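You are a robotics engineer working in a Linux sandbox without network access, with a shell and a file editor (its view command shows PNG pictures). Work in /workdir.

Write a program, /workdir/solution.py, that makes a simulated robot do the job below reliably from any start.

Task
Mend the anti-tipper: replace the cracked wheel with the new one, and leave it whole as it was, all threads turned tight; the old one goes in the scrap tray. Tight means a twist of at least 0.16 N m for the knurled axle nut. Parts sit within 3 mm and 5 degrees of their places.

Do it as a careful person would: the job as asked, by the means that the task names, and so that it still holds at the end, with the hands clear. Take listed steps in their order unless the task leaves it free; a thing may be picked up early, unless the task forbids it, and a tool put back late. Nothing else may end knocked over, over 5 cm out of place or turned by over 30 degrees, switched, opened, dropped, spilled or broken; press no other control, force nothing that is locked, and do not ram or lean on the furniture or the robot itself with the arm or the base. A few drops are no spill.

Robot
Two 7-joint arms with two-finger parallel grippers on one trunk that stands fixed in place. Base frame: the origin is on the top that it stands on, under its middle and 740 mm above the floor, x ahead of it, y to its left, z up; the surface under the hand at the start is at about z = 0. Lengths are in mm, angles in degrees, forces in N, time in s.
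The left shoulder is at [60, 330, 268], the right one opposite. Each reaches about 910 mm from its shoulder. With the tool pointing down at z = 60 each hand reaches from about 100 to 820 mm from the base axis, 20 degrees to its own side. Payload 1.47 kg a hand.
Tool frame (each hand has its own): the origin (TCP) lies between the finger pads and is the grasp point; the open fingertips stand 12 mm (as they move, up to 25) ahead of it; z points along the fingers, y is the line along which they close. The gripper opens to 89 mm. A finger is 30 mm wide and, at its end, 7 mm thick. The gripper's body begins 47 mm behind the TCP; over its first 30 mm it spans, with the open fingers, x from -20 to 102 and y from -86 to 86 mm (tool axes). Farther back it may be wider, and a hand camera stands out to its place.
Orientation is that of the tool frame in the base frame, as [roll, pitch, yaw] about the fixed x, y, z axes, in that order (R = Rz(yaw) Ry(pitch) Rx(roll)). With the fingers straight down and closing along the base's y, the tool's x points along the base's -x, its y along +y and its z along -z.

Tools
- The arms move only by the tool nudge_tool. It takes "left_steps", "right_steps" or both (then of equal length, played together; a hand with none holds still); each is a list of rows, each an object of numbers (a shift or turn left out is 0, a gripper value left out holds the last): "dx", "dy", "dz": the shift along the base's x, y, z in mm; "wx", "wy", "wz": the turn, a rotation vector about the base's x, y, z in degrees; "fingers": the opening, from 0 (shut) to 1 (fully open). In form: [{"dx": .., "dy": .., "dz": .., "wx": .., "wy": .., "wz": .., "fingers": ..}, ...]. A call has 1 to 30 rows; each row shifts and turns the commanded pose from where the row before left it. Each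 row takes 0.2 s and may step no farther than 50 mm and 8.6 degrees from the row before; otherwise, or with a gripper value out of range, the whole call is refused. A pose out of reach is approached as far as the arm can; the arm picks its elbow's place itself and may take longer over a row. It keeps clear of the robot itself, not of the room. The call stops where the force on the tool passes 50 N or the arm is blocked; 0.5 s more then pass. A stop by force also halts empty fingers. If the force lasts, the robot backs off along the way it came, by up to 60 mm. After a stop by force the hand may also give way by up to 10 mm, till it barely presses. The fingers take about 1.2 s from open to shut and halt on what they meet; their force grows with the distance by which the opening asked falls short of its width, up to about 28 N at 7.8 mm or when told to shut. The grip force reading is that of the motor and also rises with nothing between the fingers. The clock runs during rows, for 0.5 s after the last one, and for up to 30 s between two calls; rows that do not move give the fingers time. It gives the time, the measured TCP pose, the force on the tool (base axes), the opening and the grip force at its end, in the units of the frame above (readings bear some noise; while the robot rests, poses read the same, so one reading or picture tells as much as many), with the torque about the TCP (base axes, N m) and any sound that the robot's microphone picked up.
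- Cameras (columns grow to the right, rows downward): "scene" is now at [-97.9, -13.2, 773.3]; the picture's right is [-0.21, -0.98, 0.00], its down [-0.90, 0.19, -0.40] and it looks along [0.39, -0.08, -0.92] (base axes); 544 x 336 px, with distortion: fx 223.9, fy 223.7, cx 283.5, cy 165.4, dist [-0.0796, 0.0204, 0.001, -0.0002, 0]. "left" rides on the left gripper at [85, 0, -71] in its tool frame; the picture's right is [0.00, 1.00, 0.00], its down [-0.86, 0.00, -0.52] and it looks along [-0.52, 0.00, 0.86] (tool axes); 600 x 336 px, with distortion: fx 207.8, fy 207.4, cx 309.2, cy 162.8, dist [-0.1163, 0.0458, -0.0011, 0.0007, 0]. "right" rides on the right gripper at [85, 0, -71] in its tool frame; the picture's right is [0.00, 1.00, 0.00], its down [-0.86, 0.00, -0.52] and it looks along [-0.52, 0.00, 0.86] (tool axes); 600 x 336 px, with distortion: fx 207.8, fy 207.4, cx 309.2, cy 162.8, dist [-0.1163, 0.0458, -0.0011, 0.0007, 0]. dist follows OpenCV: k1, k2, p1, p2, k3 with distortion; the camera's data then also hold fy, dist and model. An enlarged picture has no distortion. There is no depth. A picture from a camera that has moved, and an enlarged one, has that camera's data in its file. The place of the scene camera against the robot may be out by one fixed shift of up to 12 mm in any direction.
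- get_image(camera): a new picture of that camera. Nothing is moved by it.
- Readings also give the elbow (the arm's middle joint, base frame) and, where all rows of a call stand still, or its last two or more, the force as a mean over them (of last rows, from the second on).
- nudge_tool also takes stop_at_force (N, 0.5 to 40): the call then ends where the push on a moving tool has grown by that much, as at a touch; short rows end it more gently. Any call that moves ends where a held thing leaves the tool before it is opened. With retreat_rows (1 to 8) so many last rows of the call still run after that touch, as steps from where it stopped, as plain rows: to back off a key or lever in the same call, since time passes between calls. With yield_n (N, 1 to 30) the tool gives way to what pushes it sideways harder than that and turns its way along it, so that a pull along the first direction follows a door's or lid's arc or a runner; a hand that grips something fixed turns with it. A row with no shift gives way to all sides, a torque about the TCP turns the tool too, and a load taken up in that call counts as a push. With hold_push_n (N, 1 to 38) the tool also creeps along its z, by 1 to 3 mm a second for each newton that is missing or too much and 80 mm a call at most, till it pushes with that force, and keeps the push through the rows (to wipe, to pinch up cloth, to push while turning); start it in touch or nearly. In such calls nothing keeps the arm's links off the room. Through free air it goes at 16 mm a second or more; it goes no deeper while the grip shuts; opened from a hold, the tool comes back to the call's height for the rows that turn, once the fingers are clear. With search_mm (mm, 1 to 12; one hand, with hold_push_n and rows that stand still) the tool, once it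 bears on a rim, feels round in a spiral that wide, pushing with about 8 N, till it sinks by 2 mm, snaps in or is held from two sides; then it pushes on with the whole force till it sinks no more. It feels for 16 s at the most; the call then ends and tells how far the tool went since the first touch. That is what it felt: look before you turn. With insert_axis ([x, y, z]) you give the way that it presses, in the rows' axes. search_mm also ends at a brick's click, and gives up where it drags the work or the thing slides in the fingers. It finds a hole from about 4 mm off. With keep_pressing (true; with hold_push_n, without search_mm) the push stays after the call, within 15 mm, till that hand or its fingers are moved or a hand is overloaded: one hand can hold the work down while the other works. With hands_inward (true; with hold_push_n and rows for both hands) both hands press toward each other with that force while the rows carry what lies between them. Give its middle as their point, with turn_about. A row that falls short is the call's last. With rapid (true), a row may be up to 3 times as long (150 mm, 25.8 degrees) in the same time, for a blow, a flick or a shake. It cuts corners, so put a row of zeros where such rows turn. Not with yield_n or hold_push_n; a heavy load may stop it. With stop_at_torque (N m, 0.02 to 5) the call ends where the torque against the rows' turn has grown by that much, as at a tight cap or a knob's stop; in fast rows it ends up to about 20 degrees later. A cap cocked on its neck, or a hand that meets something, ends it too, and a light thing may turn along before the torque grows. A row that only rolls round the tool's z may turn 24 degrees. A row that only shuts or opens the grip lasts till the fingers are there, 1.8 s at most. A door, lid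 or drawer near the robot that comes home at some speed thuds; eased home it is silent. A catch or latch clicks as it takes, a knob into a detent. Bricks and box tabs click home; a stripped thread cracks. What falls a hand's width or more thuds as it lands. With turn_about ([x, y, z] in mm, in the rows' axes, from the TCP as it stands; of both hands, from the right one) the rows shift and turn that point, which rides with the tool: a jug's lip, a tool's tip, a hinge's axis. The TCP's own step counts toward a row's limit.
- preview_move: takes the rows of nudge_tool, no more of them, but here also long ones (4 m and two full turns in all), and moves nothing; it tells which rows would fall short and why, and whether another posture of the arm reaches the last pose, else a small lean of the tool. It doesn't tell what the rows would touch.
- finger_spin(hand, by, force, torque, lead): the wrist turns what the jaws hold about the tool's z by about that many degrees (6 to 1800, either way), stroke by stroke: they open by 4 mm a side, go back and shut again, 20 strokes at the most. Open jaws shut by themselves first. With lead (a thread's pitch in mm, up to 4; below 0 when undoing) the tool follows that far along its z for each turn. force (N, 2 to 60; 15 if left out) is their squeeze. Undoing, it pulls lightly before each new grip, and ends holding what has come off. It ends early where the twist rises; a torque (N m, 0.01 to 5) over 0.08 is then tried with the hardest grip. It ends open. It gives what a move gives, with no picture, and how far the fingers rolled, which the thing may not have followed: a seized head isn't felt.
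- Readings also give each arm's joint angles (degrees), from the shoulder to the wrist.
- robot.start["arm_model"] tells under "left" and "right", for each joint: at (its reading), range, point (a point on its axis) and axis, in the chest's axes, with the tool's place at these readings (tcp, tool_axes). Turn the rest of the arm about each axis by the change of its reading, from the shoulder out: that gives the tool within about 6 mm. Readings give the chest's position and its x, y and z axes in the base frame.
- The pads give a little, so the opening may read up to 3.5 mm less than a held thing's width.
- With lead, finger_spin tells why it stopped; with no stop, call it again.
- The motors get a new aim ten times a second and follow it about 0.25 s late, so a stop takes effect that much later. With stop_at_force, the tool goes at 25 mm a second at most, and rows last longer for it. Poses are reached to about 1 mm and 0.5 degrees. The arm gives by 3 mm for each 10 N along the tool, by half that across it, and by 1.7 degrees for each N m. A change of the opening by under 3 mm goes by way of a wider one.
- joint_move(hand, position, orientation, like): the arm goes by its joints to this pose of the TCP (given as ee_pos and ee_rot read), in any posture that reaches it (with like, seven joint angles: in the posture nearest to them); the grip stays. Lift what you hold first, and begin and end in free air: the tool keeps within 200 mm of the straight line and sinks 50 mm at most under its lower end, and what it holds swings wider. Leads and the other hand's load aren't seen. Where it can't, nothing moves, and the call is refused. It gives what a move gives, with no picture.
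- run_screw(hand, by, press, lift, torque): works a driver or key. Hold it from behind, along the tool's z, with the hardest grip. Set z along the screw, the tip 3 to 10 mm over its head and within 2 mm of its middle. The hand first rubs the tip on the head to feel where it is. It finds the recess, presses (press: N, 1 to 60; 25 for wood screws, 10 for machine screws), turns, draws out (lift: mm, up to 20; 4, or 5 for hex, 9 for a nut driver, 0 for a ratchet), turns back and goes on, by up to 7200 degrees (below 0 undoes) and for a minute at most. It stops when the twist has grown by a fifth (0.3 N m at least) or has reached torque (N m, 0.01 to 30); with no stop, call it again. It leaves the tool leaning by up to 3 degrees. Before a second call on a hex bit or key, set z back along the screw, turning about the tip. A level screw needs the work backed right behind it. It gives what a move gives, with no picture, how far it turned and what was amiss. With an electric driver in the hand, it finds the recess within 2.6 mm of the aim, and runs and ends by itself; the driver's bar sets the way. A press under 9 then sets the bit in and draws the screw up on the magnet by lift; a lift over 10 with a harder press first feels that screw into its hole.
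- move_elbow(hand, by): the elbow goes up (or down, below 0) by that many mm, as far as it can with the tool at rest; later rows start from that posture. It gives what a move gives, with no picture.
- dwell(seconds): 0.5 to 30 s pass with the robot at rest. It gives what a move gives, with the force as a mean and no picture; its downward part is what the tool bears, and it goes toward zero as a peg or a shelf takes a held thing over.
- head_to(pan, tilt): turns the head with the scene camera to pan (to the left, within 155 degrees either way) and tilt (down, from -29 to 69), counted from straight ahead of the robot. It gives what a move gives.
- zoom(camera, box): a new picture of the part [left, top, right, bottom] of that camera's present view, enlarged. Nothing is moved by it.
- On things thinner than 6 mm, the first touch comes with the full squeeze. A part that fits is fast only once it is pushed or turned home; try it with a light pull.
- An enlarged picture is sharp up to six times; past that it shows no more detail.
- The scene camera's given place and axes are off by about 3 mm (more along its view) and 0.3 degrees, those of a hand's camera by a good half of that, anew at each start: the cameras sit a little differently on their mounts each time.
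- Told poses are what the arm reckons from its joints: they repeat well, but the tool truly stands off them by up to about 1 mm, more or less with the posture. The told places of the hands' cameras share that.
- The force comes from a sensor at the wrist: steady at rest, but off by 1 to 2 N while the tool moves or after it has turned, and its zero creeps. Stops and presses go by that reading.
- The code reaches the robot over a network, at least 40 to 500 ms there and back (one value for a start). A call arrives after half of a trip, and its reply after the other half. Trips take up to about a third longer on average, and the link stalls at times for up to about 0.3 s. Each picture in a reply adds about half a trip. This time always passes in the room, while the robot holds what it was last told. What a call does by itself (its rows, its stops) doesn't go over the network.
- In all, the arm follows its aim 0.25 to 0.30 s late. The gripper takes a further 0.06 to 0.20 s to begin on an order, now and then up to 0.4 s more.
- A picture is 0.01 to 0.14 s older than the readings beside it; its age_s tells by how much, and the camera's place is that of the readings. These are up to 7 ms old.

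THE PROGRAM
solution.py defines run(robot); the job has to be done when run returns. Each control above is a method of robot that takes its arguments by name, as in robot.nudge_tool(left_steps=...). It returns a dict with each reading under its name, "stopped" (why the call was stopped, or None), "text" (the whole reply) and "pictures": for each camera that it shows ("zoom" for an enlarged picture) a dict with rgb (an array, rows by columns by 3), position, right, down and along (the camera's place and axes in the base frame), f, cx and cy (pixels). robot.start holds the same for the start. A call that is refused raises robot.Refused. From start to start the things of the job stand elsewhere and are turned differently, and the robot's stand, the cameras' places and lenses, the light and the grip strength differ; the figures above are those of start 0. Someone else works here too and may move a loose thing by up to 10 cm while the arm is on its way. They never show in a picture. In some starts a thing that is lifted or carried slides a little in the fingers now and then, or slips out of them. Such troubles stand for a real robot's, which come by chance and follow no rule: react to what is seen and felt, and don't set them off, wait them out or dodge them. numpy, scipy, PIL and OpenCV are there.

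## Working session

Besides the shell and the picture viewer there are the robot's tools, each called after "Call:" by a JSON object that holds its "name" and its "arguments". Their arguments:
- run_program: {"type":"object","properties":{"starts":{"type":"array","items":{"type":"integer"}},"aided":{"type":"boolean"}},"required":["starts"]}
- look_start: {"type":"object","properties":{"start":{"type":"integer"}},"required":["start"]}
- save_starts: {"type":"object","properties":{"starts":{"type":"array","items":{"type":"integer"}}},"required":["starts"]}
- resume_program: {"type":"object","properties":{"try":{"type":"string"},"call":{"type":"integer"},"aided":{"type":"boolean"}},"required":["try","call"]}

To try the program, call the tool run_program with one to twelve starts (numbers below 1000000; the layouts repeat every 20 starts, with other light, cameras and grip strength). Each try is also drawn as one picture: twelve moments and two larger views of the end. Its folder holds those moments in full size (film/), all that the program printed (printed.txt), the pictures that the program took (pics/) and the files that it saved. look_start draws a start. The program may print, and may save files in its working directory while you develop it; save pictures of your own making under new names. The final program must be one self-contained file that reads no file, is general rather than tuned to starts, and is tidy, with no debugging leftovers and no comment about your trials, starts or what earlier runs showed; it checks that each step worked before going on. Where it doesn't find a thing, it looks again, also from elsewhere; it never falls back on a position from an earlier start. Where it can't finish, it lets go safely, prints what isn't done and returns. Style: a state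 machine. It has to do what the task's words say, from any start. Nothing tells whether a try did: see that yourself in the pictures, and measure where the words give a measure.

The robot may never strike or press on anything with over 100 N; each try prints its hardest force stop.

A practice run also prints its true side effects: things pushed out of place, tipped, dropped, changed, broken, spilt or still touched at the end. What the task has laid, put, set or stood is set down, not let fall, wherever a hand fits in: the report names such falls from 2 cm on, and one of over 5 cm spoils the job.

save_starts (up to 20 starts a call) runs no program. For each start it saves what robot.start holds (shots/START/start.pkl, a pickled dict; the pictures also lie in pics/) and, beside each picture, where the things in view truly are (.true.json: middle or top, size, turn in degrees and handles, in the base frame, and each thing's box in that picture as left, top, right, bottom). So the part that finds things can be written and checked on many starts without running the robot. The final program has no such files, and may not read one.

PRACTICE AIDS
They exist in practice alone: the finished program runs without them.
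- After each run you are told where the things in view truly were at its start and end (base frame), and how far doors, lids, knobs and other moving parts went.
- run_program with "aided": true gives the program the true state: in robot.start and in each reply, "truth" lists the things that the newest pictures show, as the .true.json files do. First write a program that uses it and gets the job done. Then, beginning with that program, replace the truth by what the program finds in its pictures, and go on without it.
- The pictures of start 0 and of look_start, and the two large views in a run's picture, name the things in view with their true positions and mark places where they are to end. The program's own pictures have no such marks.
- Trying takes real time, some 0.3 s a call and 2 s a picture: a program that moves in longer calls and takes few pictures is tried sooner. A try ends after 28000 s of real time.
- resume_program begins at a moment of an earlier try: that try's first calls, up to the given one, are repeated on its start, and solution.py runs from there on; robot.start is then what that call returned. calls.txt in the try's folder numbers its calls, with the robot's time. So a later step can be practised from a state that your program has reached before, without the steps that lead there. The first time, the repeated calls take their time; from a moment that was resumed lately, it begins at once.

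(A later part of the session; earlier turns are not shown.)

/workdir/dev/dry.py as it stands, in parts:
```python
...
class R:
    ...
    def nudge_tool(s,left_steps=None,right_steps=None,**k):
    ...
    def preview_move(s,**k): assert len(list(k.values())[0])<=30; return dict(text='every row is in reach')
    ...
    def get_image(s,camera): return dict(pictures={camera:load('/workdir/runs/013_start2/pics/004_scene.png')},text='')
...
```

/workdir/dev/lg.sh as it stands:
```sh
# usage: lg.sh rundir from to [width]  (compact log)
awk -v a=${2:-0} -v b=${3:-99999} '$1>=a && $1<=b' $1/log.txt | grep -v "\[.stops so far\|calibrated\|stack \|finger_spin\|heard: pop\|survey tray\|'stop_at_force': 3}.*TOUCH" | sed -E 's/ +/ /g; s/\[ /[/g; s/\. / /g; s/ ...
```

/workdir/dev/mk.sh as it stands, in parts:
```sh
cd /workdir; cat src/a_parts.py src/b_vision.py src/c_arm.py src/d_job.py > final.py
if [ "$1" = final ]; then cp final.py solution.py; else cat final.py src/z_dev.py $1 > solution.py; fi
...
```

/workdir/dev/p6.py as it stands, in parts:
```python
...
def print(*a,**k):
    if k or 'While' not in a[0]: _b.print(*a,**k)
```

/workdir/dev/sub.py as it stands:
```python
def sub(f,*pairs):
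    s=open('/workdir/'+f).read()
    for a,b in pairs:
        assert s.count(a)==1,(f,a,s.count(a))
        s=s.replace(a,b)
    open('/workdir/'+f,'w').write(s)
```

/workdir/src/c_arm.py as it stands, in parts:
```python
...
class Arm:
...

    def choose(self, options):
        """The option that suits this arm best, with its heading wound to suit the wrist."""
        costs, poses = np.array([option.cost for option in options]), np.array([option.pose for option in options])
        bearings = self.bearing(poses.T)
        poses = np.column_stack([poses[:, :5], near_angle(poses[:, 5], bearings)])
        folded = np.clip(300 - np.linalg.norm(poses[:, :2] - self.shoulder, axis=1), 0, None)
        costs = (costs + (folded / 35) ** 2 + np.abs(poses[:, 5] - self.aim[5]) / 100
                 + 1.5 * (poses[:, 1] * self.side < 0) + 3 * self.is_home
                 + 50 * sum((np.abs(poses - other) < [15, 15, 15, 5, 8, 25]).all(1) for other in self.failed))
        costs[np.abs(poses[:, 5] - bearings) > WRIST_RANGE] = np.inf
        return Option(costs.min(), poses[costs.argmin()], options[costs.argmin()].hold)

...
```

```bash
cd /workdir && sh dev/lg.sh runs/042_start73 100 290 260 | grep -v "on new\|prop "
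```

```text
 102 401.8 plan cracked wheel right [332 -96 29.2 0 0 -30] cost 4 pv 2 clear 6
 103 401.8 plan cracked wheel right [250.1 -100.9 69 0 0 30] cost 3 pv 1 clear 14
 109 413.1 on cracked wheel [249.4 -100.4 54.9] tilt 2.0 b 41 m 0.87 ERR [-0.6 -0.4 -0.1] true tilt 0
 111 419.9 grip right cracked wheel [0 0 14.] 0.0 op 58.0 q [-20 -54 77 158 63 61 -25.] elbow [-138 -203 451.]
 114 424.8 plan cracked wheel right [332 -96 29.2 0 0 -30] cost 1 pv 1 clear 6
 116 427.8 tray Tray(centre=array([328., -96.]), yaw=78) ([331.0, -95.0, 15.0], 78.0)
 121 443.8 > scrap_wheel
 126 447.3 > put_on_wheel
 126 447.3 > pick_up new wheel
 129 447.3 plan new wheel right [167 -70 25.2 0 0 15] cost 3 pv 3 clear 24
 134 463.6 rest new wheel [161.5 -68.6 11.3] tilt 0.0 b 0 m 0.88 ERR [-0.5 -0.6 0.3] true tilt 0
 135 463.6 plan new wheel right [161.5 -68.6 25.3 0 0 15] cost 0 pv 1 clear 28
 139 471.7 rest new wheel [161.3 -68.6 11.3] tilt 0.0 b 0 m 0.89 ERR [-0.7 -0.6 0.3] true tilt 0
 145 485.2 right {'stop_at_force': 6} [162.3, -69.8, 55.2] [-179.9, 0.1, 15.0] op 72.8 ["right hand out of reach, row 2 (row 2: the arm would meet the robot's body; short by 5.0 mm and 0.0 degrees)"]
 145 485.2 SETBACK the right hand was held up
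 145 485.2 > recover new wheel
 147 489.4 plan new wheel right [250.1 -100.9 69 0 0 30] cost 0 pv 2 clear 12
 152 491.9 plan new wheel right [250.1 -100.9 69 0 0 60] cost 0 pv 1 clear 17
 156 495.8 > put_on_wheel
 156 495.8 > pick_up new wheel
 162 501.5 plan new wheel right [167 -70 25.2 0 0 45] cost 4 pv 2 clear 9
 167 515.0 rest new wheel [161.5 -68.9 11.3] tilt 0.0 b 0 m 0.85 ERR [-0.5 -0.9 0.3] true tilt 0
 168 515.0 plan new wheel right [161.5 -68.9 25.3 0 0 45] cost 1 pv 1 clear 6
 172 523.7 rest new wheel [161.3 -68.7 11.3] tilt 0.0 b 0 m 0.89 ERR [-0.7 -0.7 0.3] true tilt 0
 178 536.9 right {'stop_at_force': 6} [160.5, -68.4, 50.1] [-179.8, 0.2, 45.0] op 72.8 ["right hand out of reach, row 3 (row 3: the arm would meet the robot's body; short by 5.0 mm and 0.0 degrees)"]
 178 536.9 SETBACK the right hand was held up
 178 536.9 > recover new wheel
 180 541.2 plan new wheel right [250.1 -100.9 69 0 0 60] cost 0 pv 2 clear 17
 185 543.9 plan new wheel right [250.1 -100.9 69 0 0 90] cost 0 pv 1 clear 17
 189 547.8 > put_on_wheel
 189 547.8 > pick_up new wheel
 194 557.0 joint_move right {} [299.6, -360.0, 470.1] [-179.7, 0.0, -0.2] op 72.8 []
 198 558.3 plan new wheel right [167 -70 25.2 0 0 -45] cost 4 pv 2 clear 6
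 203 570.3 rest new wheel [161.5 -68.4 11] tilt 0.0 b 0 m 0.90 ERR [-0.5 -0.4 0] true tilt 0
 204 570.3 plan new wheel right [161.5 -68.4 25 0 0 -45] cost 0 pv 1 clear 10
 208 579.8 rest new wheel [161.5 -68.1 11.1] tilt 0.0 b 0 m 0.83 ERR [-0.5 -0.1 0.1] true tilt 0
 214 594.5 right {'stop_at_force': 6} [161.2, -68.7, 47.6] [180.0, 0.0, -44.9] op 72.8 ["right hand out of reach, row 3 (row 3: the arm would meet the robot's body; short by 4.0 mm and 0.0 degrees)"]
 214 594.5 SETBACK the right hand was held up
 214 594.5 > recover new wheel
 216 599.0 plan new wheel right [250.1 -100.9 69 0 0 -45] cost 0 pv 2 clear 15
 221 601.9 plan new wheel right [250.1 -100.9 69 0 0 -15] cost 1 pv 1 clear 6
 225 605.8 > put_on_wheel
 225 605.8 > pick_up new wheel
 231 610.6 plan new wheel right [167 -70 25.2 0 0 90] cost 4 pv 2 clear 10
 236 624.6 rest new wheel [161.8 -68.9 11.2] tilt 0.0 b 0 m 0.87 ERR [-0.2 -0.9 0.2] true tilt 0
 237 624.6 plan new wheel right [161.8 -68.9 51.1 0 0 90] TOP cost 0 pv 1 clear 31
 241 634.0 rest new wheel [161.4 -68.9 11.2] tilt 0.0 b 0 m 0.86 ERR [-0.6 -0.9 0.2] true tilt 0
 246 653.9 drag [-28.9 -34.5 0] [134 -101.1 46.1 -0.2 -0.5 90]
 253 663.3 plan new wheel right [153 -88 25.2 0 0 15] cost 5 pv 3 clear 11
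 258 676.8 rest new wheel [147.9 -87.1 11.1] tilt 0.0 b 0 m 0.79 ERR [-1.1 -0.1 0.1] true tilt 0
 259 676.8 rest new wheel [147.8 -87 11.1] tilt 0.0 b 0 m 0.80 ERR [-1.2 -0 0.1] true tilt 0
 260 676.8 rest new wheel [34.3 -31.3 27.7] tilt 63.3 b 101 m 0.42 ERR [-114.7 55.7 16.7] true tilt 0
 261 676.8 plan new wheel right [147.8 -87 25.1 0 0 15] cost 1 pv 1 clear 14
 265 696.6 rest new wheel [147.8 -86.9 11.1] tilt 0.0 b 0 m 0.78 ERR [-1.2 0.1 0.1] true tilt 0
 266 696.6 rest new wheel [147.7 -87 11.1] tilt 0.0 b 0 m 0.79 ERR [-1.3 0 0.1] true tilt 0
 267 696.6 rest new wheel [38.6 -29.4 27.7] tilt 66.9 b 105 m 0.38 ERR [-110.4 57.6 16.7] true tilt 0
 274 723.8 grip right new wheel [-0 -0 14.] 0 op 57.6 q [25 -18 56 170 37 25 30.] elbow [-14 -316 556.]
 276 729.1 plan new wheel right [250.1 -100.9 69 0 0 -15] x0 cost 0 pv 2 clear 8
 280 732.3 held new wheel [250.7 -101.9 124.3] tilt 1.6 b -9 m 0.83 ERR [-1.3 0.1 -1.7] true tilt 1
 283 743.9 right {'hold_push_n': 6.0, 'search_mm': 4} [247.9, -99.6, 68.0] [-179.9, 0.0, -14.9] op 57.6 ['the right tool went since the first touch: [-1.0, 0.0, -21.1]', 'stopped in row 10 (right hand): it sank and bears again, or is held from two sides; the c
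 286 745.3 > put_on_nut
 286 745.3 > pick_up nut
```

```bash
cd /workdir && cat > solution.py <<'E'
import numpy as np
def run(robot):
    print(robot.start['text'])
E
```

```text
(no output)
```

Call:
{"name": "resume_program", "arguments": {"try": "041_start73", "call": 246, "aided": true}}

```text
start 73: the program ran to its end; ended at 608 s after 0 calls; force stops 1, the hardest at 50 N; side effects: none; picture: runs/043_start73/film.png
truly, at the start (base frame, mm): new wheel middle [162.0, -68.0, 11.0], turned 168.0 degrees; knurled axle nut middle [250.0, -100.0, 74.0], turned -90.0 degrees; axle cap middle [250.0, -100.0, 89.0], turned -90.0 degrees; cracked wheel middle [250.0, -100.0, 55.0], turned -90.0 degrees; scrap tray top [331.0, -95.0, 4.0], turned 78.0 degrees; wheel leaflet middle [534.0, -120.0, 133.0], turned -85.0 degrees; marker pen middle [435.0, -490.0, 9.0], turned -82.0 degrees; masking tape middle [540.0, -440.0, 13.0], turned -90.0 degrees; scrap tray middle [331.0, -95.0, 15.0], turned 78.0 degrees; nail brush middle [430.0, -640.0, 17.0], turned -100.0 degrees; spring clamp middle [552.0, -609.0, 12.0], turned -85.0 degrees; tape measure middle [670.0, -430.0, 33.0], turned -70.0 degrees; oil can middle [650.0, -609.0, 93.0], turned -75.0 degrees; angle bracket middle [435.0, 220.0, 30.0], turned -65.0 degrees; safety goggles middle [540.0, 230.0, 37.0], turned -96.0 degrees
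truly, at the end (base frame, mm): new wheel middle [154.0, -74.0, 11.0], turned 168.0 degrees; knurled axle nut middle [296.0, 43.0, 7.0], turned -180.0 degrees; axle cap middle [240.0, 7.0, 8.0], turned -90.0 degrees; cracked wheel middle [330.0, -94.0, 15.0], turned -120.0 degrees; scrap tray top [331.0, -95.0, 4.0], turned 78.0 degrees; scrap tray middle [331.0, -95.0, 15.0], turned 78.0 degrees; sanding block middle [430.0, 370.0, 15.0], turned -78.0 degrees; glue bottle middle [530.0, 400.0, 88.0], turned -80.0 degrees; angle bracket middle [435.0, 220.0, 30.0], turned -65.0 degrees; wheel leaflet middle [534.0, -120.0, 133.0], turned -85.0 degrees; safety goggles middle [540.0, 230.0, 37.0], turned -96.0 degrees
time: 607.6
left_ee_pos: [298.8, 360.3, 349.0]
left_ee_rot: [-179.9, -0.2, 0.2]
left_ft_force: [-0.2, 0.0, -0.2]
left_wrist_torque: [0.0, 0.01, 0.01]
left_opening: 42.0
left_gripper_force: 0.0
left_joint angles: [50.3, -59.2, -29.3, 132.7, -25.5, 101.6, 29.0]
left_elbow: [-66.2, 521.9, 456.9]
right_ee_pos: [148.2, -79.8, 46.4]
right_ee_rot: [179.9, -0.2, 89.9]
right_ft_force: [-0.5, -0.9, 2.5]
right_wrist_torque: [-0.06, -0.01, 0.01]
right_opening: 0.0
right_gripper_force: 22.7
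right_joint angles: [15.3, -32.9, 67.4, 166.5, 51.7, 39.7, -55.1]
right_elbow: [-90.0, -320.9, 525.0]
right joints allow a turn about the tool's z of: [0.0, -200.0]
chest position: [-0.0, -0.2, 268.1]
chest axes: [[1.0, 0.0, 0.0], [0.0, 1.0, 0.0], [0.0, 0.0, 1.0]]
head pan, tilt: [-0.1, 67.0]
stops so far: 1, the hardest at 50 N
stopped in row 19 (right hand): the force on the tool passed its limit at 50 N (the readings are from after the stop); the commanded pose is now the measured one
```

```bash
cd /workdir && cat > solution.py <<'E'
import numpy as np
def run(robot):
    s=robot.start
    print(s['right_ee_pos'])
    def show(r): print(r['time'],r['right_ee_pos'],r['right_ft_force'],r['right_wrist_torque'],r['right_joint angles'],r['stopped'])
    r=robot.nudge_tool(right_steps=[{'dz':-1.0}]*10,stop_at_force=3); show(r)
    r=robot.nudge_tool(right_steps=[{'dz':-1.0}]); show(r)
    for i in range(8):
        r=robot.nudge_tool(right_steps=[{'dx':-1.93,'dy':-2.3}]*2,stop_at_force=20); show(r)
    r=robot.get_image(camera='scene')
    print([(t['centre'],t.get('tilt')) for t in r.get('truth',[]) if 'new wheel' in t['name']])
E
```

```text
(no output)
```

Call:
{"name": "resume_program", "arguments": {"try": "041_start73", "call": 245, "aided": true}}

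```text
start 73: the program ran to its end; ended at 617 s after 11 calls; force stops 1, the hardest at 50 N; side effects: none; picture: runs/044_start73/film.png
truly, at the start (base frame, mm): new wheel middle [162.0, -68.0, 11.0], turned 168.0 degrees; knurled axle nut middle [250.0, -100.0, 74.0], turned -90.0 degrees; axle cap middle [250.0, -100.0, 89.0], turned -90.0 degrees; cracked wheel middle [250.0, -100.0, 55.0], turned -90.0 degrees; scrap tray top [331.0, -95.0, 4.0], turned 78.0 degrees; wheel leaflet middle [534.0, -120.0, 133.0], turned -85.0 degrees; marker pen middle [435.0, -490.0, 9.0], turned -82.0 degrees; masking tape middle [540.0, -440.0, 13.0], turned -90.0 degrees; scrap tray middle [331.0, -95.0, 15.0], turned 78.0 degrees; nail brush middle [430.0, -640.0, 17.0], turned -100.0 degrees; spring clamp middle [552.0, -609.0, 12.0], turned -85.0 degrees; tape measure middle [670.0, -430.0, 33.0], turned -70.0 degrees; oil can middle [650.0, -609.0, 93.0], turned -75.0 degrees; angle bracket middle [435.0, 220.0, 30.0], turned -65.0 degrees; safety goggles middle [540.0, 230.0, 37.0], turned -96.0 degrees
truly, at the end (base frame, mm): new wheel middle [154.0, -78.0, 11.0], turned 169.0 degrees; knurled axle nut middle [296.0, 43.0, 7.0], turned -180.0 degrees; axle cap middle [240.0, 7.0, 8.0], turned -90.0 degrees; cracked wheel middle [330.0, -94.0, 15.0], turned -120.0 degrees; scrap tray top [331.0, -95.0, 4.0], turned 78.0 degrees; scrap tray middle [331.0, -95.0, 15.0], turned 78.0 degrees; sanding block middle [430.0, 370.0, 15.0], turned -78.0 degrees; glue bottle middle [530.0, 400.0, 88.0], turned -80.0 degrees; angle bracket middle [435.0, 220.0, 30.0], turned -65.0 degrees; wheel leaflet middle [534.0, -120.0, 133.0],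 turned -85.0 degrees; safety goggles middle [540.0, 230.0, 37.0], turned -96.0 degrees
[163.1, -68.6, 51.8]
605.5 [163.2, -68.7, 46.2] [-0.4, -0.3, 0.2] [0.01, -0.05, 0.0] [4.6, -34.9, 74.8, 162.7, 54.9, 42.5, -60.1] stopped in row 8 (right hand): the force on the tool changed by as much as was asked; the commanded pose now lies on the row's line, as far along as the tool got
606.4 [163.4, -68.5, 46.2] [-0.2, -0.8, 2.9] [0.0, -0.02, 0.0] [5.5, -33.5, 73.8, 163.0, 53.4, 41.2, -59.0] None
607.6 [159.6, -72.7, 46.5] [1.7, 1.3, 2.2] [0.04, 0.03, 0.0] [8.5, -33.2, 71.7, 164.1, 52.8, 40.6, -57.9] None
608.7 [155.5, -77.9, 46.4] [0.9, 1.9, 2.5] [0.1, -0.05, -0.01] [11.7, -33.1, 69.4, 165.5, 52.2, 40.2, -57.0] None
609.8 [152.2, -81.7, 46.7] [1.7, 2.4, 3.8] [0.11, -0.02, -0.01] [15.5, -32.0, 66.1, 166.7, 50.3, 38.9, -55.0] None
611.3 [148.0, -85.9, 46.8] [0.6, 2.3, 3.6] [0.13, -0.04, 0.0] [21.3, -30.2, 60.9, 168.3, 46.8, 36.8, -51.7] None
612.7 [144.5, -91.3, 46.6] [0.2, 2.5, 3.3] [0.11, -0.04, 0.01] [27.6, -28.6, 54.6, 170.0, 42.7, 34.9, -48.3] None
614.1 [142.7, -93.8, 46.1] [-1.0, -1.0, 1.6] [0.01, 0.02, 0.01] [32.1, -27.0, 49.4, 170.8, 38.4, 33.6, -45.0] stopped in row 2 (right hand): the force on the tool passed its limit at 50 N (the readings are from after the stop); the commanded pose is now the measured one
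615.3 [138.9, -97.7, 46.4] [-0.1, 0.1, 0.0] [-0.01, -0.02, -0.01] [34.3, -28.1, 48.3, 171.8, 38.8, 34.0, -44.5] None
616.5 [135.3, -103.0, 46.2] [0.2, 0.0, 0.1] [-0.01, 0.03, 0.0] [39.3, -28.3, 43.6, 173.3, 36.2, 33.4, -42.1] None
[([154.0, -78.0, 11.0], 0)]
```

```bash
cd /workdir && for d in runs/031* runs/034* runs/035* runs/037*; do grep -H "robot's body" $d/log.txt | sed -E 's/ +/ /g; s/runs.//; s/log.txt//; s/nudge_tool//' | cut -c1-210; done | awk '{k=$1; c[k]++; if (c[k]<=4) print}' | head -60
```

```text
031_start44/: 195 554.5  right {'stop_at_force': 6} [78.8, 227.5, 95.1] [-180.0, 34.8, -60.0] op 72.4 ["right hand out of reach, row 10 (row 10: the arm would meet the robot's body; short by 4.0 mm and 0.0 degr
035_start59/: 303 868.8  left {'hold_push_n': 6} [364.0, 112.0, 37.7] [-179.2, -65.1, -45.7] op 0.0 ["left hand out of reach, row 11 (row 11: the arm would meet the robot's body; short by 2.0 mm and 0.0 degrees
037_start23/: 334 693.2  right {'stop_at_force': 6} [357.0, -8.5, 36.9] [-179.8, -44.8, -0.1] op 42.0 ["stopped in row 5 (right hand): the arm was blocked (arm near the robot's body); the commanded pose is now 
```

```bash
cd /workdir && cat > solution.py <<'E'
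import numpy as np
def run(robot):
    s=robot.start
    def show(r): print(r['time'],r['right_ee_pos'],r['right_elbow'],r['right_joint angles'],r['stopped'], r['text'].split('\n')[-1][:200])
    show(s)
    print(robot.preview_move(right_steps=[{'dz':25-s['right_ee_pos'][2]}])['text'])
    r=robot.move_elbow(hand='right',by=100); show(r)
    n=6
    r=robot.nudge_tool(right_steps=[{'dz':(25-r['right_ee_pos'][2])/n}]*n,stop_at_force=6); show(r)
E
```

```text
(no output)
```

Call:
{"name": "resume_program", "arguments": {"try": "041_start73", "call": 145, "aided": true}}

```text
start 73: the program ran to its end; ended at 451 s after 3 calls; force stops 0; side effects: none; picture: runs/045_start73/film.png
truly, at the start (base frame, mm): new wheel middle [162.0, -68.0, 11.0], turned 168.0 degrees; knurled axle nut middle [250.0, -100.0, 74.0], turned -90.0 degrees; axle cap middle [250.0, -100.0, 89.0], turned -90.0 degrees; cracked wheel middle [250.0, -100.0, 55.0], turned -90.0 degrees; scrap tray top [331.0, -95.0, 4.0], turned 78.0 degrees; wheel leaflet middle [534.0, -120.0, 133.0], turned -85.0 degrees; marker pen middle [435.0, -490.0, 9.0], turned -82.0 degrees; masking tape middle [540.0, -440.0, 13.0], turned -90.0 degrees; scrap tray middle [331.0, -95.0, 15.0], turned 78.0 degrees; nail brush middle [430.0, -640.0, 17.0], turned -100.0 degrees; spring clamp middle [552.0, -609.0, 12.0], turned -85.0 degrees; tape measure middle [670.0, -430.0, 33.0], turned -70.0 degrees; oil can middle [650.0, -609.0, 93.0], turned -75.0 degrees; angle bracket middle [435.0, 220.0, 30.0], turned -65.0 degrees; safety goggles middle [540.0, 230.0, 37.0], turned -96.0 degrees
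truly, at the end (base frame, mm): new wheel middle [162.0, -68.0, 11.0], turned 168.0 degrees; knurled axle nut middle [296.0, 43.0, 7.0], turned -180.0 degrees; axle cap middle [240.0, 7.0, 8.0], turned -90.0 degrees; cracked wheel middle [330.0, -94.0, 15.0], turned -120.0 degrees; scrap tray top [331.0, -95.0, 4.0], turned 78.0 degrees; scrap tray middle [331.0, -95.0, 15.0], turned 78.0 degrees; sanding block middle [430.0, 370.0, 15.0], turned -78.0 degrees; wheel leaflet middle [534.0, -120.0, 133.0], turned -85.0 degrees; glue bottle middle [530.0, 400.0, 88.0], turned -80.0 degrees; angle bracket middle [435.0, 220.0, 30.0], turned -65.0 degrees; safety goggles middle [540.0, 230.0, 37.0], turned -96.0 degrees
448.3 [161.8, -67.9, 53.9] [-225.0, -242.9, 269.0] [-6.9, -91.3, 82.4, 159.3, 83.7, 93.9, -1.4] None head pan, tilt: [-0.1, 67.0]
right hand would fall short: row 1 (row 1: the arm would meet the robot's body; short by 29.0 mm and 0.0 degrees; another posture of the arm reaches the last pose)
449.6 [161.8, -68.0, 54.0] [-224.0, -248.0, 303.9] [-6.0, -84.3, 82.3, 159.5, 81.2, 87.5, -0.7] None head pan, tilt: [-0.1, 67.0]
450.6 [161.9, -67.9, 54.0] [-224.0, -248.0, 303.9] [-5.9, -84.4, 82.3, 159.5, 81.2, 87.5, -0.7] None head pan, tilt: [-0.1, 67.0]
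```

```bash
cd /workdir && python3 - <<'E'
import sys; sys.path.insert(0,'dev')
from sub import sub
sub('src/c_arm.py',
("""        costs = (costs + (folded / 35) ** 2 + np.abs(poses[:, 5] - self.aim[5]) / 100
                 + 1.5 * (poses[:, 1] * self.side < 0) + 3 * self.is_home
                 + 50 * sum((np.abs(poses - other) < [15, 15, 15, 5, 8, 25]).all(1) for other in self.failed))
""","""        costs = (costs + (folded / 35) ** 2 + np.abs(poses[:, 5] - self.aim[5]) / 100
                 + 1.5 * (poses[:, 1] * self.side < 0) + 3 * self.is_home + self.misgivings(poses))
"""),
('''    def choose(self, options):
''','''    def misgivings(self, poses):
        """The cost of each pose for being like one that has not worked out, or merely in the same place."""
        like = np.abs(poses - np.reshape(self.failed, (-1, 1, 6))) < [15, 15, 15, 5, 8, 25]
        return 50 * like.all(2).sum(0) + 8 * like[..., :2].all(2).any(0)

    def choose(self, options):
'''))
E
sh dev/mk.sh && python3 dev/dry.py 2>&1 | grep -v "^$" | head -12
```

```text
1411 final.py
undefined: set()
While trying to tighten the nut: the nut took only 0.00 N m.
While trying to tighten the nut: the nut took only 0.00 N m.
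The nut is tight: 0.30 N m.
The anti-tipper is mended.
Wed Dec 23 20:15:19 2026    /tmp/prof
         12884314 function calls (12875869 primitive calls) in 54.620 seconds
```

Call:
{"name": "run_program", "arguments": {"starts": [73,84,85,86,87,88,89,90,91,92,93,94], "aided": true}}

```text
start 73: the program ran to its end; ended at 885 s after 296 calls; force stops 0; side effects: none; picture: runs/046_start73/film.png
truly, at the start (base frame, mm): new wheel middle [162.0, -68.0, 11.0], turned 168.0 degrees; knurled axle nut middle [250.0, -100.0, 74.0], turned -90.0 degrees; axle cap middle [250.0, -100.0, 89.0], turned -90.0 degrees; cracked wheel middle [250.0, -100.0, 55.0], turned -90.0 degrees; scrap tray top [331.0, -95.0, 4.0], turned 78.0 degrees; wheel leaflet middle [534.0, -120.0, 133.0], turned -85.0 degrees; marker pen middle [435.0, -490.0, 9.0], turned -82.0 degrees; masking tape middle [540.0, -440.0, 13.0], turned -90.0 degrees; scrap tray middle [331.0, -95.0, 15.0], turned 78.0 degrees; nail brush middle [430.0, -640.0, 17.0], turned -100.0 degrees; spring clamp middle [552.0, -609.0, 12.0], turned -85.0 degrees; tape measure middle [670.0, -430.0, 33.0], turned -70.0 degrees; oil can middle [650.0, -609.0, 93.0], turned -75.0 degrees; angle bracket middle [435.0, 220.0, 30.0], turned -65.0 degrees; safety goggles middle [540.0, 230.0, 37.0], turned -96.0 degrees
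truly, at the end (base frame, mm): new wheel middle [250.0, -100.0, 55.0], turned 167.0 degrees; knurled axle nut middle [250.0, -100.0, 74.0], turned -14.0 degrees; axle cap middle [250.0, -100.0, 89.0], turned -90.0 degrees; cracked wheel middle [331.0, -97.0, 15.0], turned -150.0 degrees; scrap tray top [331.0, -95.0, 4.0], turned 78.0 degrees; sanding block middle [430.0, 370.0, 15.0], turned -78.0 degrees; glue bottle middle [530.0, 400.0, 88.0], turned -80.0 degrees; angle bracket middle [435.0, 220.0, 30.0], turned -65.0 degrees; marker pen middle [435.0, -490.0, 9.0], turned -82.0 degrees; safety goggles middle [540.0, 230.0, 37.0], turned -96.0 degrees; masking tape middle [540.0, -440.0, 13.0], turned -90.0 degrees; wheel leaflet middle [534.0, -120.0, 133.0], turned -85.0 degrees; scrap tray middle [331.0, -95.0, 15.0], turned 78.0 degrees
The nut is tight: 0.35 N m.
The anti-tipper is mended.

start 84: the program ran to its end; ended at 874 s after 345 calls; force stops 0; side effects: none; picture: runs/046_start84/film.png
truly, at the start (base frame, mm): new wheel middle [79.0, 227.0, 11.0], turned 95.0 degrees; knurled axle nut middle [150.0, 50.0, 74.0], turned -90.0 degrees; axle cap middle [150.0, 50.0, 89.0], turned -90.0 degrees; cracked wheel middle [150.0, 50.0, 55.0], turned -90.0 degrees; scrap tray top [219.0, 83.0, 4.0], turned 109.0 degrees; wheel leaflet middle [445.0, 5.0, 133.0], turned -92.0 degrees; safety goggles middle [440.0, 380.0, 37.0], turned -96.0 degrees; angle bracket middle [335.0, 370.0, 30.0], turned -65.0 degrees; glue bottle middle [430.0, 550.0, 88.0], turned -80.0 degrees; scrap tray middle [219.0, 83.0, 15.0], turned 109.0 degrees; box of wood screws middle [565.0, 370.0, 26.0], turned -85.0 degrees; sanding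 block middle [330.0, 520.0, 15.0], turned -78.0 degrees; tape measure middle [570.0, -280.0, 33.0], turned -70.0 degrees; masking tape middle [440.0, -290.0, 13.0], turned -90.0 degrees
truly, at the end (base frame, mm): new wheel middle [150.0, 50.0, 55.0], turned -130.0 degrees; knurled axle nut middle [150.0, 50.0, 74.0], turned 154.0 degrees; axle cap middle [150.0, 50.0, 89.0], turned -90.0 degrees; cracked wheel middle [217.0, 84.0, 15.0], turned -90.0 degrees; scrap tray top [219.0, 83.0, 4.0], turned 109.0 degrees; safety goggles middle [440.0, 380.0, 37.0], turned -96.0 degrees; angle bracket middle [335.0, 370.0, 30.0], turned -65.0 degrees; marker pen middle [335.0, -340.0, 9.0], turned -82.0 degrees; nail brush middle [330.0, -490.0, 17.0], turned -100.0 degrees; glue bottle middle [430.0, 550.0, 88.0], turned -80.0 degrees; sanding block middle [330.0, 520.0, 15.0], turned -78.0 degrees; masking tape middle [440.0, -290.0, 13.0], turned -90.0 degrees; spring clamp middle [452.0, -459.0, 12.0], turned -85.0 degrees; oil can middle [550.0, -459.0, 93.0], turned -75.0 degrees; tape measure middle [570.0, -280.0, 33.0], turned -70.0 degrees; box of wood screws middle [565.0, 370.0, 26.0], turned -85.0 degrees
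The nut is tight: 0.33 N m.
The anti-tipper is mended.

start 85: the program ran to its end; ended at 826 s after 309 calls; force stops 0; side effects: none; picture: runs/046_start85/film.png
truly, at the start (base frame, mm): new wheel middle [249.0, 162.0, 11.0], turned 97.0 degrees; knurled axle nut middle [200.0, 50.0, 74.0], turned -90.0 degrees; axle cap middle [200.0, 50.0, 89.0], turned -90.0 degrees; cracked wheel middle [200.0, 50.0, 55.0], turned -90.0 degrees; scrap tray top [44.0, 179.0, 4.0], turned 19.0 degrees; wheel leaflet middle [453.0, 42.0, 133.0], turned -89.0 degrees; safety goggles middle [490.0, 380.0, 37.0], turned -96.0 degrees; angle bracket middle [385.0, 370.0, 30.0], turned -65.0 degrees; glue bottle middle [480.0, 550.0, 88.0], turned -80.0 degrees; sanding block middle [380.0, 520.0, 15.0], turned -78.0 degrees
truly, at the end (base frame, mm): new wheel middle [200.0, 50.0, 55.0], turned 52.0 degrees; knurled axle nut middle [200.0, 50.0, 74.0], turned 120.0 degrees; axle cap middle [200.0, 50.0, 89.0], turned 74.0 degrees; cracked wheel middle [36.0, 184.0, 15.0], turned 161.0 degrees; scrap tray top [44.0, 179.0, 4.0], turned 19.0 degrees; angle bracket middle [385.0, 370.0, 30.0], turned -65.0 degrees; marker pen middle [385.0, -340.0, 9.0], turned -82.0 degrees; safety goggles middle [490.0, 380.0, 37.0], turned -96.0 degrees; nail brush middle [380.0, -490.0, 17.0], turned -100.0 degrees; sanding block middle [380.0, 520.0, 15.0], turned -78.0 degrees; glue bottle middle [480.0, 550.0, 88.0], turned -80.0 degrees; masking tape middle [490.0, -290.0, 13.0], turned -90.0 degrees; spring clamp middle [502.0, -459.0, 12.0], turned -85.0 degrees; wheel leaflet middle [453.0, 42.0, 133.0], turned -89.0 degrees; oil can middle [600.0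, -459.0, 93.0], turned -75.0 degrees
The nut is tight: 0.42 N m.
The anti-tipper is mended.

start 86: the program ran to its end; ended at 780 s after 282 calls; force stops 0; side effects: none; picture: runs/046_start86/film.png
truly, at the start (base frame, mm): new wheel middle [158.0, 3.0, 11.0], turned -43.0 degrees; knurled axle nut middle [250.0, -50.0, 74.0], turned -90.0 degrees; axle cap middle [250.0, -50.0, 89.0], turned -90.0 degrees; cracked wheel middle [250.0, -50.0, 55.0], turned -90.0 degrees; scrap tray top [276.0, 232.0, 4.0], turned -78.0 degrees; wheel leaflet middle [482.0, -70.0, 133.0], turned -88.0 degrees; scrap tray middle [276.0, 232.0, 15.0], turned -78.0 degrees; angle bracket middle [435.0, 270.0, 30.0], turned -65.0 degrees; safety goggles middle [540.0, 280.0, 37.0], turned -96.0 degrees; marker pen middle [435.0, -440.0, 9.0], turned -82.0 degrees; sanding block middle [430.0, 420.0, 15.0], turned -78.0 degrees; masking tape middle [540.0, -390.0, 13.0], turned -90.0 degrees; glue bottle middle [530.0, 450.0, 88.0], turned -80.0 degrees
truly, at the end (base frame, mm): new wheel middle [250.0, -50.0, 55.0], turned 31.0 degrees; knurled axle nut middle [250.0, -50.0, 74.0], turned 180.0 degrees; axle cap middle [250.0, -50.0, 89.0], turned -60.0 degrees; cracked wheel middle [275.0, 234.0, 15.0], turned -90.0 degrees; scrap tray top [277.0, 233.0, 4.0], turned -78.0 degrees; sanding block middle [430.0, 420.0, 15.0], turned -78.0 degrees; scrap tray middle [277.0, 233.0, 15.0], turned -78.0 degrees; angle bracket middle [435.0, 270.0, 30.0], turned -65.0 degrees; marker pen middle [435.0, -440.0, 9.0], turned -82.0 degrees; glue bottle middle [530.0, 450.0, 88.0], turned -80.0 degrees; safety goggles middle [540.0, 280.0, 37.0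], turned -96.0 degrees; masking tape middle [540.0, -390.0, 13.0], turned -90.0 degrees; nail brush middle [430.0, -590.0, 17.0], turned -100.0 degrees; wheel leaflet middle [482.0, -70.0, 133.0], turned -88.0 degrees
The nut is tight: 0.40 N m.
The anti-tipper is mended.

start 87: the program ran to its end; ended at 782 s after 293 calls; force stops 0; side effects: none; picture: runs/046_start87/film.png
truly, at the start (base frame, mm): new wheel middle [298.0, -177.0, 11.0], turned -142.0 degrees; knurled axle nut middle [200.0, -100.0, 74.0], turned -90.0 degrees; axle cap middle [200.0, -100.0, 89.0], turned -90.0 degrees; cracked wheel middle [200.0, -100.0, 55.0], turned -90.0 degrees; scrap tray top [169.0, 59.0, 4.0], turned -73.0 degrees; wheel leaflet middle [480.0, -140.0, 133.0], turned -92.0 degrees; marker pen middle [385.0, -490.0, 9.0], turned -82.0 degrees; masking tape middle [490.0, -440.0, 13.0], turned -90.0 degrees; tape measure middle [620.0, -430.0, 33.0], turned -70.0 degrees; nail brush middle [380.0, -640.0, 17.0], turned -100.0 degrees; spring clamp middle [502.0, -609.0, 12.0], turned -85.0 degrees; scrap tray middle [169.0, 59.0, 15.0], turned -73.0 degrees; safety goggles middle [490.0, 230.0, 37.0], turned -96.0 degrees; oil can middle [600.0, -610.0, 93.0], turned -75.0 degrees; angle bracket middle [385.0, 220.0, 30.0], turned -65.0 degrees
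truly, at the end (base frame, mm): new wheel middle [200.0, -100.0, 55.0], turned -172.0 degrees; knurled axle nut middle [200.0, -100.0, 74.0], turned 150.0 degrees; axle cap middle [200.0, -100.0, 89.0], turned -90.0 degrees; cracked wheel middle [170.0, 60.0, 15.0], turned -105.0 degrees; scrap tray top [169.0, 59.0, 4.0], turned -73.0 degrees; glue bottle middle [480.0, 400.0, 88.0], turned -80.0 degrees; sanding block middle [380.0, 370.0, 15.0], turned -78.0 degrees; angle bracket middle [385.0, 220.0, 30.0], turned -65.0 degrees; safety goggles middle [490.0, 230.0, 37.0], turned -96.0 degrees; marker pen middle [385.0, -490.0, 9.0], turned -82.0 degrees; wheel leaflet middle [480.0, -140.0, 133.0], turned -92.0 degrees; masking tape middle [490.0, -440.0, 13.0], turned -90.0 degrees; nail brush middle [380.0, -640.0, 17.0], turned -100.0 degrees; duct tape middle [600.0, 380.0, 24.0], turned -90.0 degrees
The nut is tight: 0.30 N m.
The anti-tipper is mended.

start 88: the program ran to its end; ended at 793 s after 295 calls; force stops 0; side effects: none; picture: runs/046_start88/film.png
truly, at the start (base frame, mm): new wheel middle [180.0, -31.0, 11.0], turned -61.0 degrees; knurled axle nut middle [250.0, 0.0, 74.0], turned -90.0 degrees; axle cap middle [250.0, 0.0, 89.0], turned -90.0 degrees; cracked wheel middle [250.0, 0.0, 55.0], turned -90.0 degrees; scrap tray top [272.0, 276.0, 4.0], turned -79.0 degrees; safety goggles middle [540.0, 330.0, 37.0], turned -96.0 degrees; angle bracket middle [435.0, 320.0, 30.0], turned -65.0 degrees; scrap tray middle [272.0, 276.0, 15.0], turned -79.0 degrees; wheel leaflet middle [583.0, -51.0, 133.0], turned -94.0 degrees; sanding block middle [430.0, 470.0, 15.0], turned -78.0 degrees; glue bottle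 middle [530.0, 500.0, 88.0], turned -80.0 degrees; box of wood screws middle [665.0, 320.0, 26.0], turned -85.0 degrees; marker pen middle [435.0, -390.0, 9.0], turned -82.0 degrees; masking tape middle [540.0, -340.0, 13.0], turned -90.0 degrees; duct tape middle [650.0, 480.0, 24.0], turned -90.0 degrees
truly, at the end (base frame, mm): new wheel middle [250.0, 0.0, 55.0], turned -150.0 degrees; knurled axle nut middle [250.0, 0.0, 74.0], turned 104.0 degrees; axle cap middle [250.0, 0.0, 89.0], turned -90.0 degrees; cracked wheel middle [277.0, 257.0, 15.0], turned 30.0 degrees; scrap tray top [272.0, 277.0, 4.0], turned -79.0 degrees; scrap tray middle [272.0, 277.0, 15.0], turned -79.0 degrees; angle bracket middle [435.0, 320.0, 30.0], turned -65.0 degrees; marker pen middle [435.0, -390.0, 9.0], turned -82.0 degrees; sanding block middle [430.0, 470.0, 15.0], turned -78.0 degrees; safety goggles middle [540.0, 330.0, 37.0], turned -96.0 degrees; glue bottle middle [530.0, 500.0, 88.0], turned -80.0 degrees; nail brush middle [430.0, -540.0, 17.0], turned -100.0 degrees; masking tape middle [540.0, -340.0, 13.0], turned -90.0 degrees; spring clamp middle [552.0, -509.0, 12.0], turned -85.0 degrees
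The nut is tight: 0.29 N m.
The anti-tipper is mended.

start 89: the program ran to its end; ended at 840 s after 303 calls; force stops 0; side effects: none; picture: runs/046_start89/film.png
truly, at the start (base frame, mm): new wheel middle [247.0, 115.0, 11.0], turned 51.0 degrees; knurled axle nut middle [200.0, 50.0, 74.0], turned -90.0 degrees; axle cap middle [200.0, 50.0, 89.0], turned -90.0 degrees; cracked wheel middle [200.0, 50.0, 55.0], turned -90.0 degrees; scrap tray top [32.0, 146.0, 4.0], turned 87.0 degrees; wheel leaflet middle [540.0, -1.0, 133.0], turned -94.0 degrees; safety goggles middle [490.0, 380.0, 37.0], turned -96.0 degrees; angle bracket middle [385.0, 370.0, 30.0], turned -65.0 degrees; glue bottle middle [480.0, 550.0, 88.0], turned -80.0 degrees; sanding block middle [380.0, 520.0, 15.0], turned -78.0 degrees; box of wood screws middle [615.0, 370.0, 26.0], turned -85.0 degrees; masking tape middle [490.0, -290.0, 13.0], turned -90.0 degrees; tape measure middle [620.0, -280.0, 33.0], turned -70.0 degrees; duct tape middle [600.0, 530.0, 24.0], turned -90.0 degrees; marker pen middle [385.0, -340.0, 9.0], turned -82.0 degrees
truly, at the end (base frame, mm): new wheel middle [200.0, 50.0, 55.0], turned -9.0 degrees; knurled axle nut middle [200.0, 50.0, 74.0], turned -152.0 degrees; axle cap middle [200.0, 50.0, 89.0], turned -90.0 degrees; cracked wheel middle [31.0, 146.0, 15.0], turned -60.0 degrees; scrap tray top [32.0, 146.0, 4.0], turned 87.0 degrees; angle bracket middle [385.0, 370.0, 30.0], turned -65.0 degrees; safety goggles middle [490.0, 380.0, 37.0], turned -96.0 degrees; marker pen middle [385.0, -340.0, 9.0], turned -82.0 degrees; nail brush middle [380.0, -490.0, 17.0], turned -100.0 degrees; sanding block middle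 [380.0, 520.0, 15.0], turned -78.0 degrees; glue bottle middle [480.0, 550.0, 88.0], turned -80.0 degrees; masking tape middle [490.0, -290.0, 13.0], turned -90.0 degrees; spring clamp middle [502.0, -459.0, 12.0], turned -85.0 degrees; oil can middle [600.0, -460.0, 93.0], turned -75.0 degrees
The nut is tight: 0.39 N m.
The anti-tipper is mended.

start 90: the program ran to its end; ended at 782 s after 308 calls; force stops 0; side effects: none; picture: runs/046_start90/film.png
truly, at the start (base frame, mm): new wheel middle [119.0, 0.0, 11.0], turned 27.0 degrees; knurled axle nut middle [150.0, -100.0, 74.0], turned -90.0 degrees; axle cap middle [150.0, -100.0, 89.0], turned -90.0 degrees; cracked wheel middle [150.0, -100.0, 55.0], turned -90.0 degrees; scrap tray top [85.0, 162.0, 4.0], turned -109.0 degrees; wheel leaflet middle [436.0, -152.0, 133.0], turned -87.0 degrees; tape measure middle [570.0, -430.0, 33.0], turned -70.0 degrees; masking tape middle [440.0, -440.0, 13.0], turned -90.0 degrees; marker pen middle [335.0, -490.0, 9.0], turned -82.0 degrees; oil can middle [550.0, -609.0, 93.0], turned -75.0 degrees; spring clamp middle [452.0, -609.0, 12.0], turned -85.0 degrees; safety goggles middle [440.0, 230.0, 37.0], turned -96.0 degrees; nail brush middle [330.0, -640.0, 17.0], turned -100.0 degrees; angle bracket middle [335.0, 220.0, 30.0], turned -65.0 degrees; box of wood screws middle [565.0, 220.0, 26.0], turned -85.0 degrees
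truly, at the end (base frame, mm): new wheel middle [150.0, -100.0, 55.0], turned 86.0 degrees; knurled axle nut middle [150.0, -100.0, 74.0], turned -76.0 degrees; axle cap middle [150.0, -100.0, 89.0], turned -135.0 degrees; cracked wheel middle [87.0, 162.0, 15.0], turned -135.0 degrees; scrap tray top [85.0, 162.0, 4.0], turned -109.0 degrees; glue bottle middle [430.0, 400.0, 88.0], turned -80.0 degrees; sanding block middle [330.0, 370.0, 15.0], turned -78.0 degrees; safety goggles middle [440.0, 230.0, 37.0], turned -96.0 degrees; angle bracket middle [335.0, 220.0, 30.0], turned -65.0 degrees; wheel leaflet middle [436.0, -152.0, 133.0], turned -87.0 degrees; marker pen middle [335.0, -490.0, 9.0], turned -82.0 degrees; masking tape middle [440.0, -440.0, 13.0], turned -90.0 degrees; duct tape middle [550.0, 380.0, 24.0], turned -90.0 degrees; tape measure middle [570.0, -430.0, 33.0], turned -70.0 degrees; nail brush middle [330.0, -640.0, 17.0], turned -100.0 degrees; spring clamp middle [452.0, -609.0, 12.0], turned -85.0 degrees
The nut is tight: 0.43 N m.
The anti-tipper is mended.

start 91: the program ran to its end; ended at 823 s after 300 calls; force stops 0; side effects: none; picture: runs/046_start91/film.png
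truly, at the start (base frame, mm): new wheel middle [245.0, -29.0, 11.0], turned 65.0 degrees; knurled axle nut middle [200.0, 0.0, 74.0], turned -90.0 degrees; axle cap middle [200.0, 0.0, 89.0], turned -90.0 degrees; cracked wheel middle [200.0, 0.0, 55.0], turned -90.0 degrees; scrap tray top [214.0, 253.0, 4.0], turned -96.0 degrees; wheel leaflet middle [457.0, -27.0, 133.0], turned -76.0 degrees; safety goggles middle [490.0, 330.0, 37.0], turned -96.0 degrees; angle bracket middle [385.0, 320.0, 30.0], turned -65.0 degrees; scrap tray middle [214.0, 253.0, 15.0], turned -96.0 degrees; masking tape middle [490.0, -340.0, 13.0], turned -90.0 degrees; marker pen middle [385.0, -390.0, 9.0], turned -82.0 degrees; box of wood screws middle [615.0, 320.0, 26.0], turned -85.0 degrees
truly, at the end (base frame, mm): new wheel middle [200.0, 0.0, 55.0], turned -56.0 degrees; knurled axle nut middle [200.0, 0.0, 74.0], turned -60.0 degrees; axle cap middle [200.0, 0.0, 89.0], turned 120.0 degrees; cracked wheel middle [214.0, 254.0, 15.0], turned -105.0 degrees; scrap tray top [214.0, 253.0, 4.0], turned -96.0 degrees; angle bracket middle [385.0, 320.0, 30.0], turned -65.0 degrees; safety goggles middle [490.0, 330.0, 37.0], turned -96.0 degrees; marker pen middle [385.0, -390.0, 9.0], turned -82.0 degrees; sanding block middle [380.0, 470.0, 15.0], turned -78.0 degrees; glue bottle middle [480.0, 500.0, 88.0], turned -80.0 degrees; scrap tray middle [214.0, 253.0, 15.0], turned -96.0 degrees; nail brush middle [380.0, -540.0, 17.0], turned -100.0 degrees; masking tape middle [490.0, -340.0, 13.0], turned -90.0 degrees; spring clamp middle [502.0, -509.0, 12.0], turned -85.0 degrees
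The nut is tight: 0.38 N m.
The anti-tipper is mended.

start 92: the program ran to its end; ended at 944 s after 354 calls; force stops 0; side effects: none; picture: runs/046_start92/film.png
truly, at the start (base frame, mm): new wheel middle [123.0, -52.0, 11.0], turned 104.0 degrees; knurled axle nut middle [200.0, 50.0, 74.0], turned -90.0 degrees; axle cap middle [200.0, 50.0, 89.0], turned -90.0 degrees; cracked wheel middle [200.0, 50.0, 55.0], turned -90.0 degrees; scrap tray top [239.0, 142.0, 4.0], turned 50.0 degrees; wheel leaflet middle [508.0, 26.0, 133.0], turned -96.0 degrees; safety goggles middle [490.0, 380.0, 37.0], turned -96.0 degrees; scrap tray middle [239.0, 142.0, 15.0], turned 50.0 degrees; angle bracket middle [385.0, 370.0, 30.0], turned -65.0 degrees; masking tape middle [490.0, -290.0, 13.0], turned -90.0 degrees; box of wood screws middle [615.0, 370.0, 26.0], turned -85.0 degrees; marker pen middle [385.0, -340.0, 9.0], turned -82.0 degrees; tape measure middle [620.0, -280.0, 33.0], turned -70.0 degrees; glue bottle middle [480.0, 550.0, 88.0], turned -80.0 degrees
truly, at the end (base frame, mm): new wheel middle [200.0, 50.0, 55.0], turned -164.0 degrees; knurled axle nut middle [200.0, 50.0, 74.0], turned 60.0 degrees; axle cap middle [200.0, 50.0, 89.0], turned -90.0 degrees; cracked wheel middle [237.0, 143.0, 15.0], turned -165.0 degrees; scrap tray top [239.0, 142.0, 4.0], turned 50.0 degrees; angle bracket middle [385.0, 370.0, 30.0], turned -65.0 degrees; marker pen middle [385.0, -340.0, 9.0], turned -82.0 degrees; safety goggles middle [490.0, 380.0, 37.0], turned -96.0 degrees; nail brush middle [380.0, -490.0, 17.0], turned -100.0 degrees; sanding block middle [380.0, 520.0, 15.0], turned -78.0 degrees; glue bottle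 middle [480.0, 550.0, 88.0], turned -80.0 degrees; masking tape middle [490.0, -290.0, 13.0], turned -90.0 degrees; spring clamp middle [502.0, -459.0, 12.0], turned -85.0 degrees; scrap tray middle [239.0, 142.0, 15.0], turned 50.0 degrees; oil can middle [600.0, -459.0, 93.0], turned -75.0 degrees
While trying to put on the new wheel: the right hand was held up.
The nut is tight: 0.34 N m.
The anti-tipper is mended.

start 93: the program ran to its end; ended at 849 s after 322 calls; force stops 0; side effects: none; picture: runs/046_start93/film.png
truly, at the start (base frame, mm): new wheel middle [162.0, -68.0, 11.0], turned 168.0 degrees; knurled axle nut middle [250.0, -100.0, 74.0], turned -90.0 degrees; axle cap middle [250.0, -100.0, 89.0], turned -90.0 degrees; cracked wheel middle [250.0, -100.0, 55.0], turned -90.0 degrees; scrap tray top [331.0, -95.0, 4.0], turned 78.0 degrees; wheel leaflet middle [534.0, -120.0, 133.0], turned -85.0 degrees; marker pen middle [435.0, -490.0, 9.0], turned -82.0 degrees; scrap tray middle [331.0, -95.0, 15.0], turned 78.0 degrees; masking tape middle [540.0, -440.0, 13.0], turned -90.0 degrees; safety goggles middle [540.0, 230.0, 37.0], turned -96.0 degrees; nail brush middle [430.0, -640.0, 17.0], turned -100.0 degrees; angle bracket middle [435.0, 220.0, 30.0], turned -65.0 degrees; spring clamp middle [552.0, -609.0, 12.0], turned -85.0 degrees; tape measure middle [670.0, -430.0, 33.0], turned -70.0 degrees
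truly, at the end (base frame, mm): new wheel middle [250.0, -100.0, 55.0], turned -176.0 degrees; knurled axle nut middle [250.0, -100.0, 74.0], turned 140.0 degrees; axle cap middle [250.0, -100.0, 89.0], turned -90.0 degrees; cracked wheel middle [329.0, -94.0, 15.0], turned -150.0 degrees; scrap tray top [331.0, -95.0, 4.0], turned 78.0 degrees; sanding block middle [430.0, 370.0, 15.0], turned -78.0 degrees; glue bottle middle [530.0, 400.0, 88.0], turned -80.0 degrees; angle bracket middle [435.0, 220.0, 30.0], turned -65.0 degrees; marker pen middle [435.0, -490.0, 9.0], turned -82.0 degrees; safety goggles middle [540.0, 230.0, 37.0], turned -96.0 degrees; masking tape middle [540.0, -440.0, 13.0], turned -90.0 degrees; wheel leaflet middle [534.0, -120.0, 133.0], turned -85.0 degrees; scrap tray middle [331.0, -95.0, 15.0], turned 78.0 degrees
While trying to put on the new wheel: the right hand was held up.
The nut is tight: 0.31 N m.
The anti-tipper is mended.

start 94: the program ran to its end; ended at 819 s after 288 calls; force stops 0; side effects: none; picture: runs/046_start94/film.png
truly, at the start (base frame, mm): new wheel middle [130.0, 10.0, 11.0], turned 149.0 degrees; knurled axle nut middle [150.0, -50.0, 74.0], turned -90.0 degrees; axle cap middle [150.0, -50.0, 89.0], turned -90.0 degrees; cracked wheel middle [150.0, -50.0, 55.0], turned -90.0 degrees; scrap tray top [69.0, 146.0, 4.0], turned -97.0 degrees; wheel leaflet middle [401.0, -72.0, 133.0], turned -90.0 degrees; nail brush middle [330.0, -590.0, 17.0], turned -100.0 degrees; safety goggles middle [440.0, 280.0, 37.0], turned -96.0 degrees; angle bracket middle [335.0, 270.0, 30.0], turned -65.0 degrees; spring clamp middle [452.0, -559.0, 12.0], turned -85.0 degrees;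 marker pen middle [335.0, -440.0, 9.0], turned -82.0 degrees; oil can middle [550.0, -560.0, 93.0], turned -75.0 degrees; box of wood screws middle [565.0, 270.0, 26.0], turned -85.0 degrees; masking tape middle [440.0, -390.0, 13.0], turned -90.0 degrees; glue bottle middle [430.0, 450.0, 88.0], turned -80.0 degrees; scrap tray middle [69.0, 146.0, 15.0], turned -97.0 degrees
truly, at the end (base frame, mm): new wheel middle [150.0, -50.0, 55.0], turned 120.0 degrees; knurled axle nut middle [150.0, -50.0, 74.0], turned 1.0 degrees; axle cap middle [150.0, -50.0, 89.0], turned -137.0 degrees; cracked wheel middle [68.0, 147.0, 15.0], turned -60.0 degrees; scrap tray top [69.0, 146.0, 4.0], turned -97.0 degrees; glue bottle middle [430.0, 450.0, 88.0], turned -80.0 degrees; safety goggles middle [440.0, 280.0, 37.0], turned -96.0 degrees; sanding block middle [330.0, 420.0, 15.0], turned -78.0 degrees; angle bracket middle [335.0, 270.0, 30.0], turned -65.0 degrees; marker pen middle [335.0, -440.0, 9.0], turned -82.0 degrees; masking tape middle [440.0, -390.0, 13.0], turned -90.0 degrees; nail brush middle [330.0, -590.0, 17.0], turned -100.0 degrees; wheel leaflet middle [401.0, -72.0, 133.0], turned -90.0 degrees; duct tape middle [550.0, 430.0, 24.0], turned -90.0 degrees; tape measure middle [570.0, -380.0, 33.0], turned -70.0 degrees; spring clamp middle [452.0, -559.0, 12.0], turned -85.0 degrees
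The nut is tight: 0.33 N m.
The anti-tipper is mended.
```

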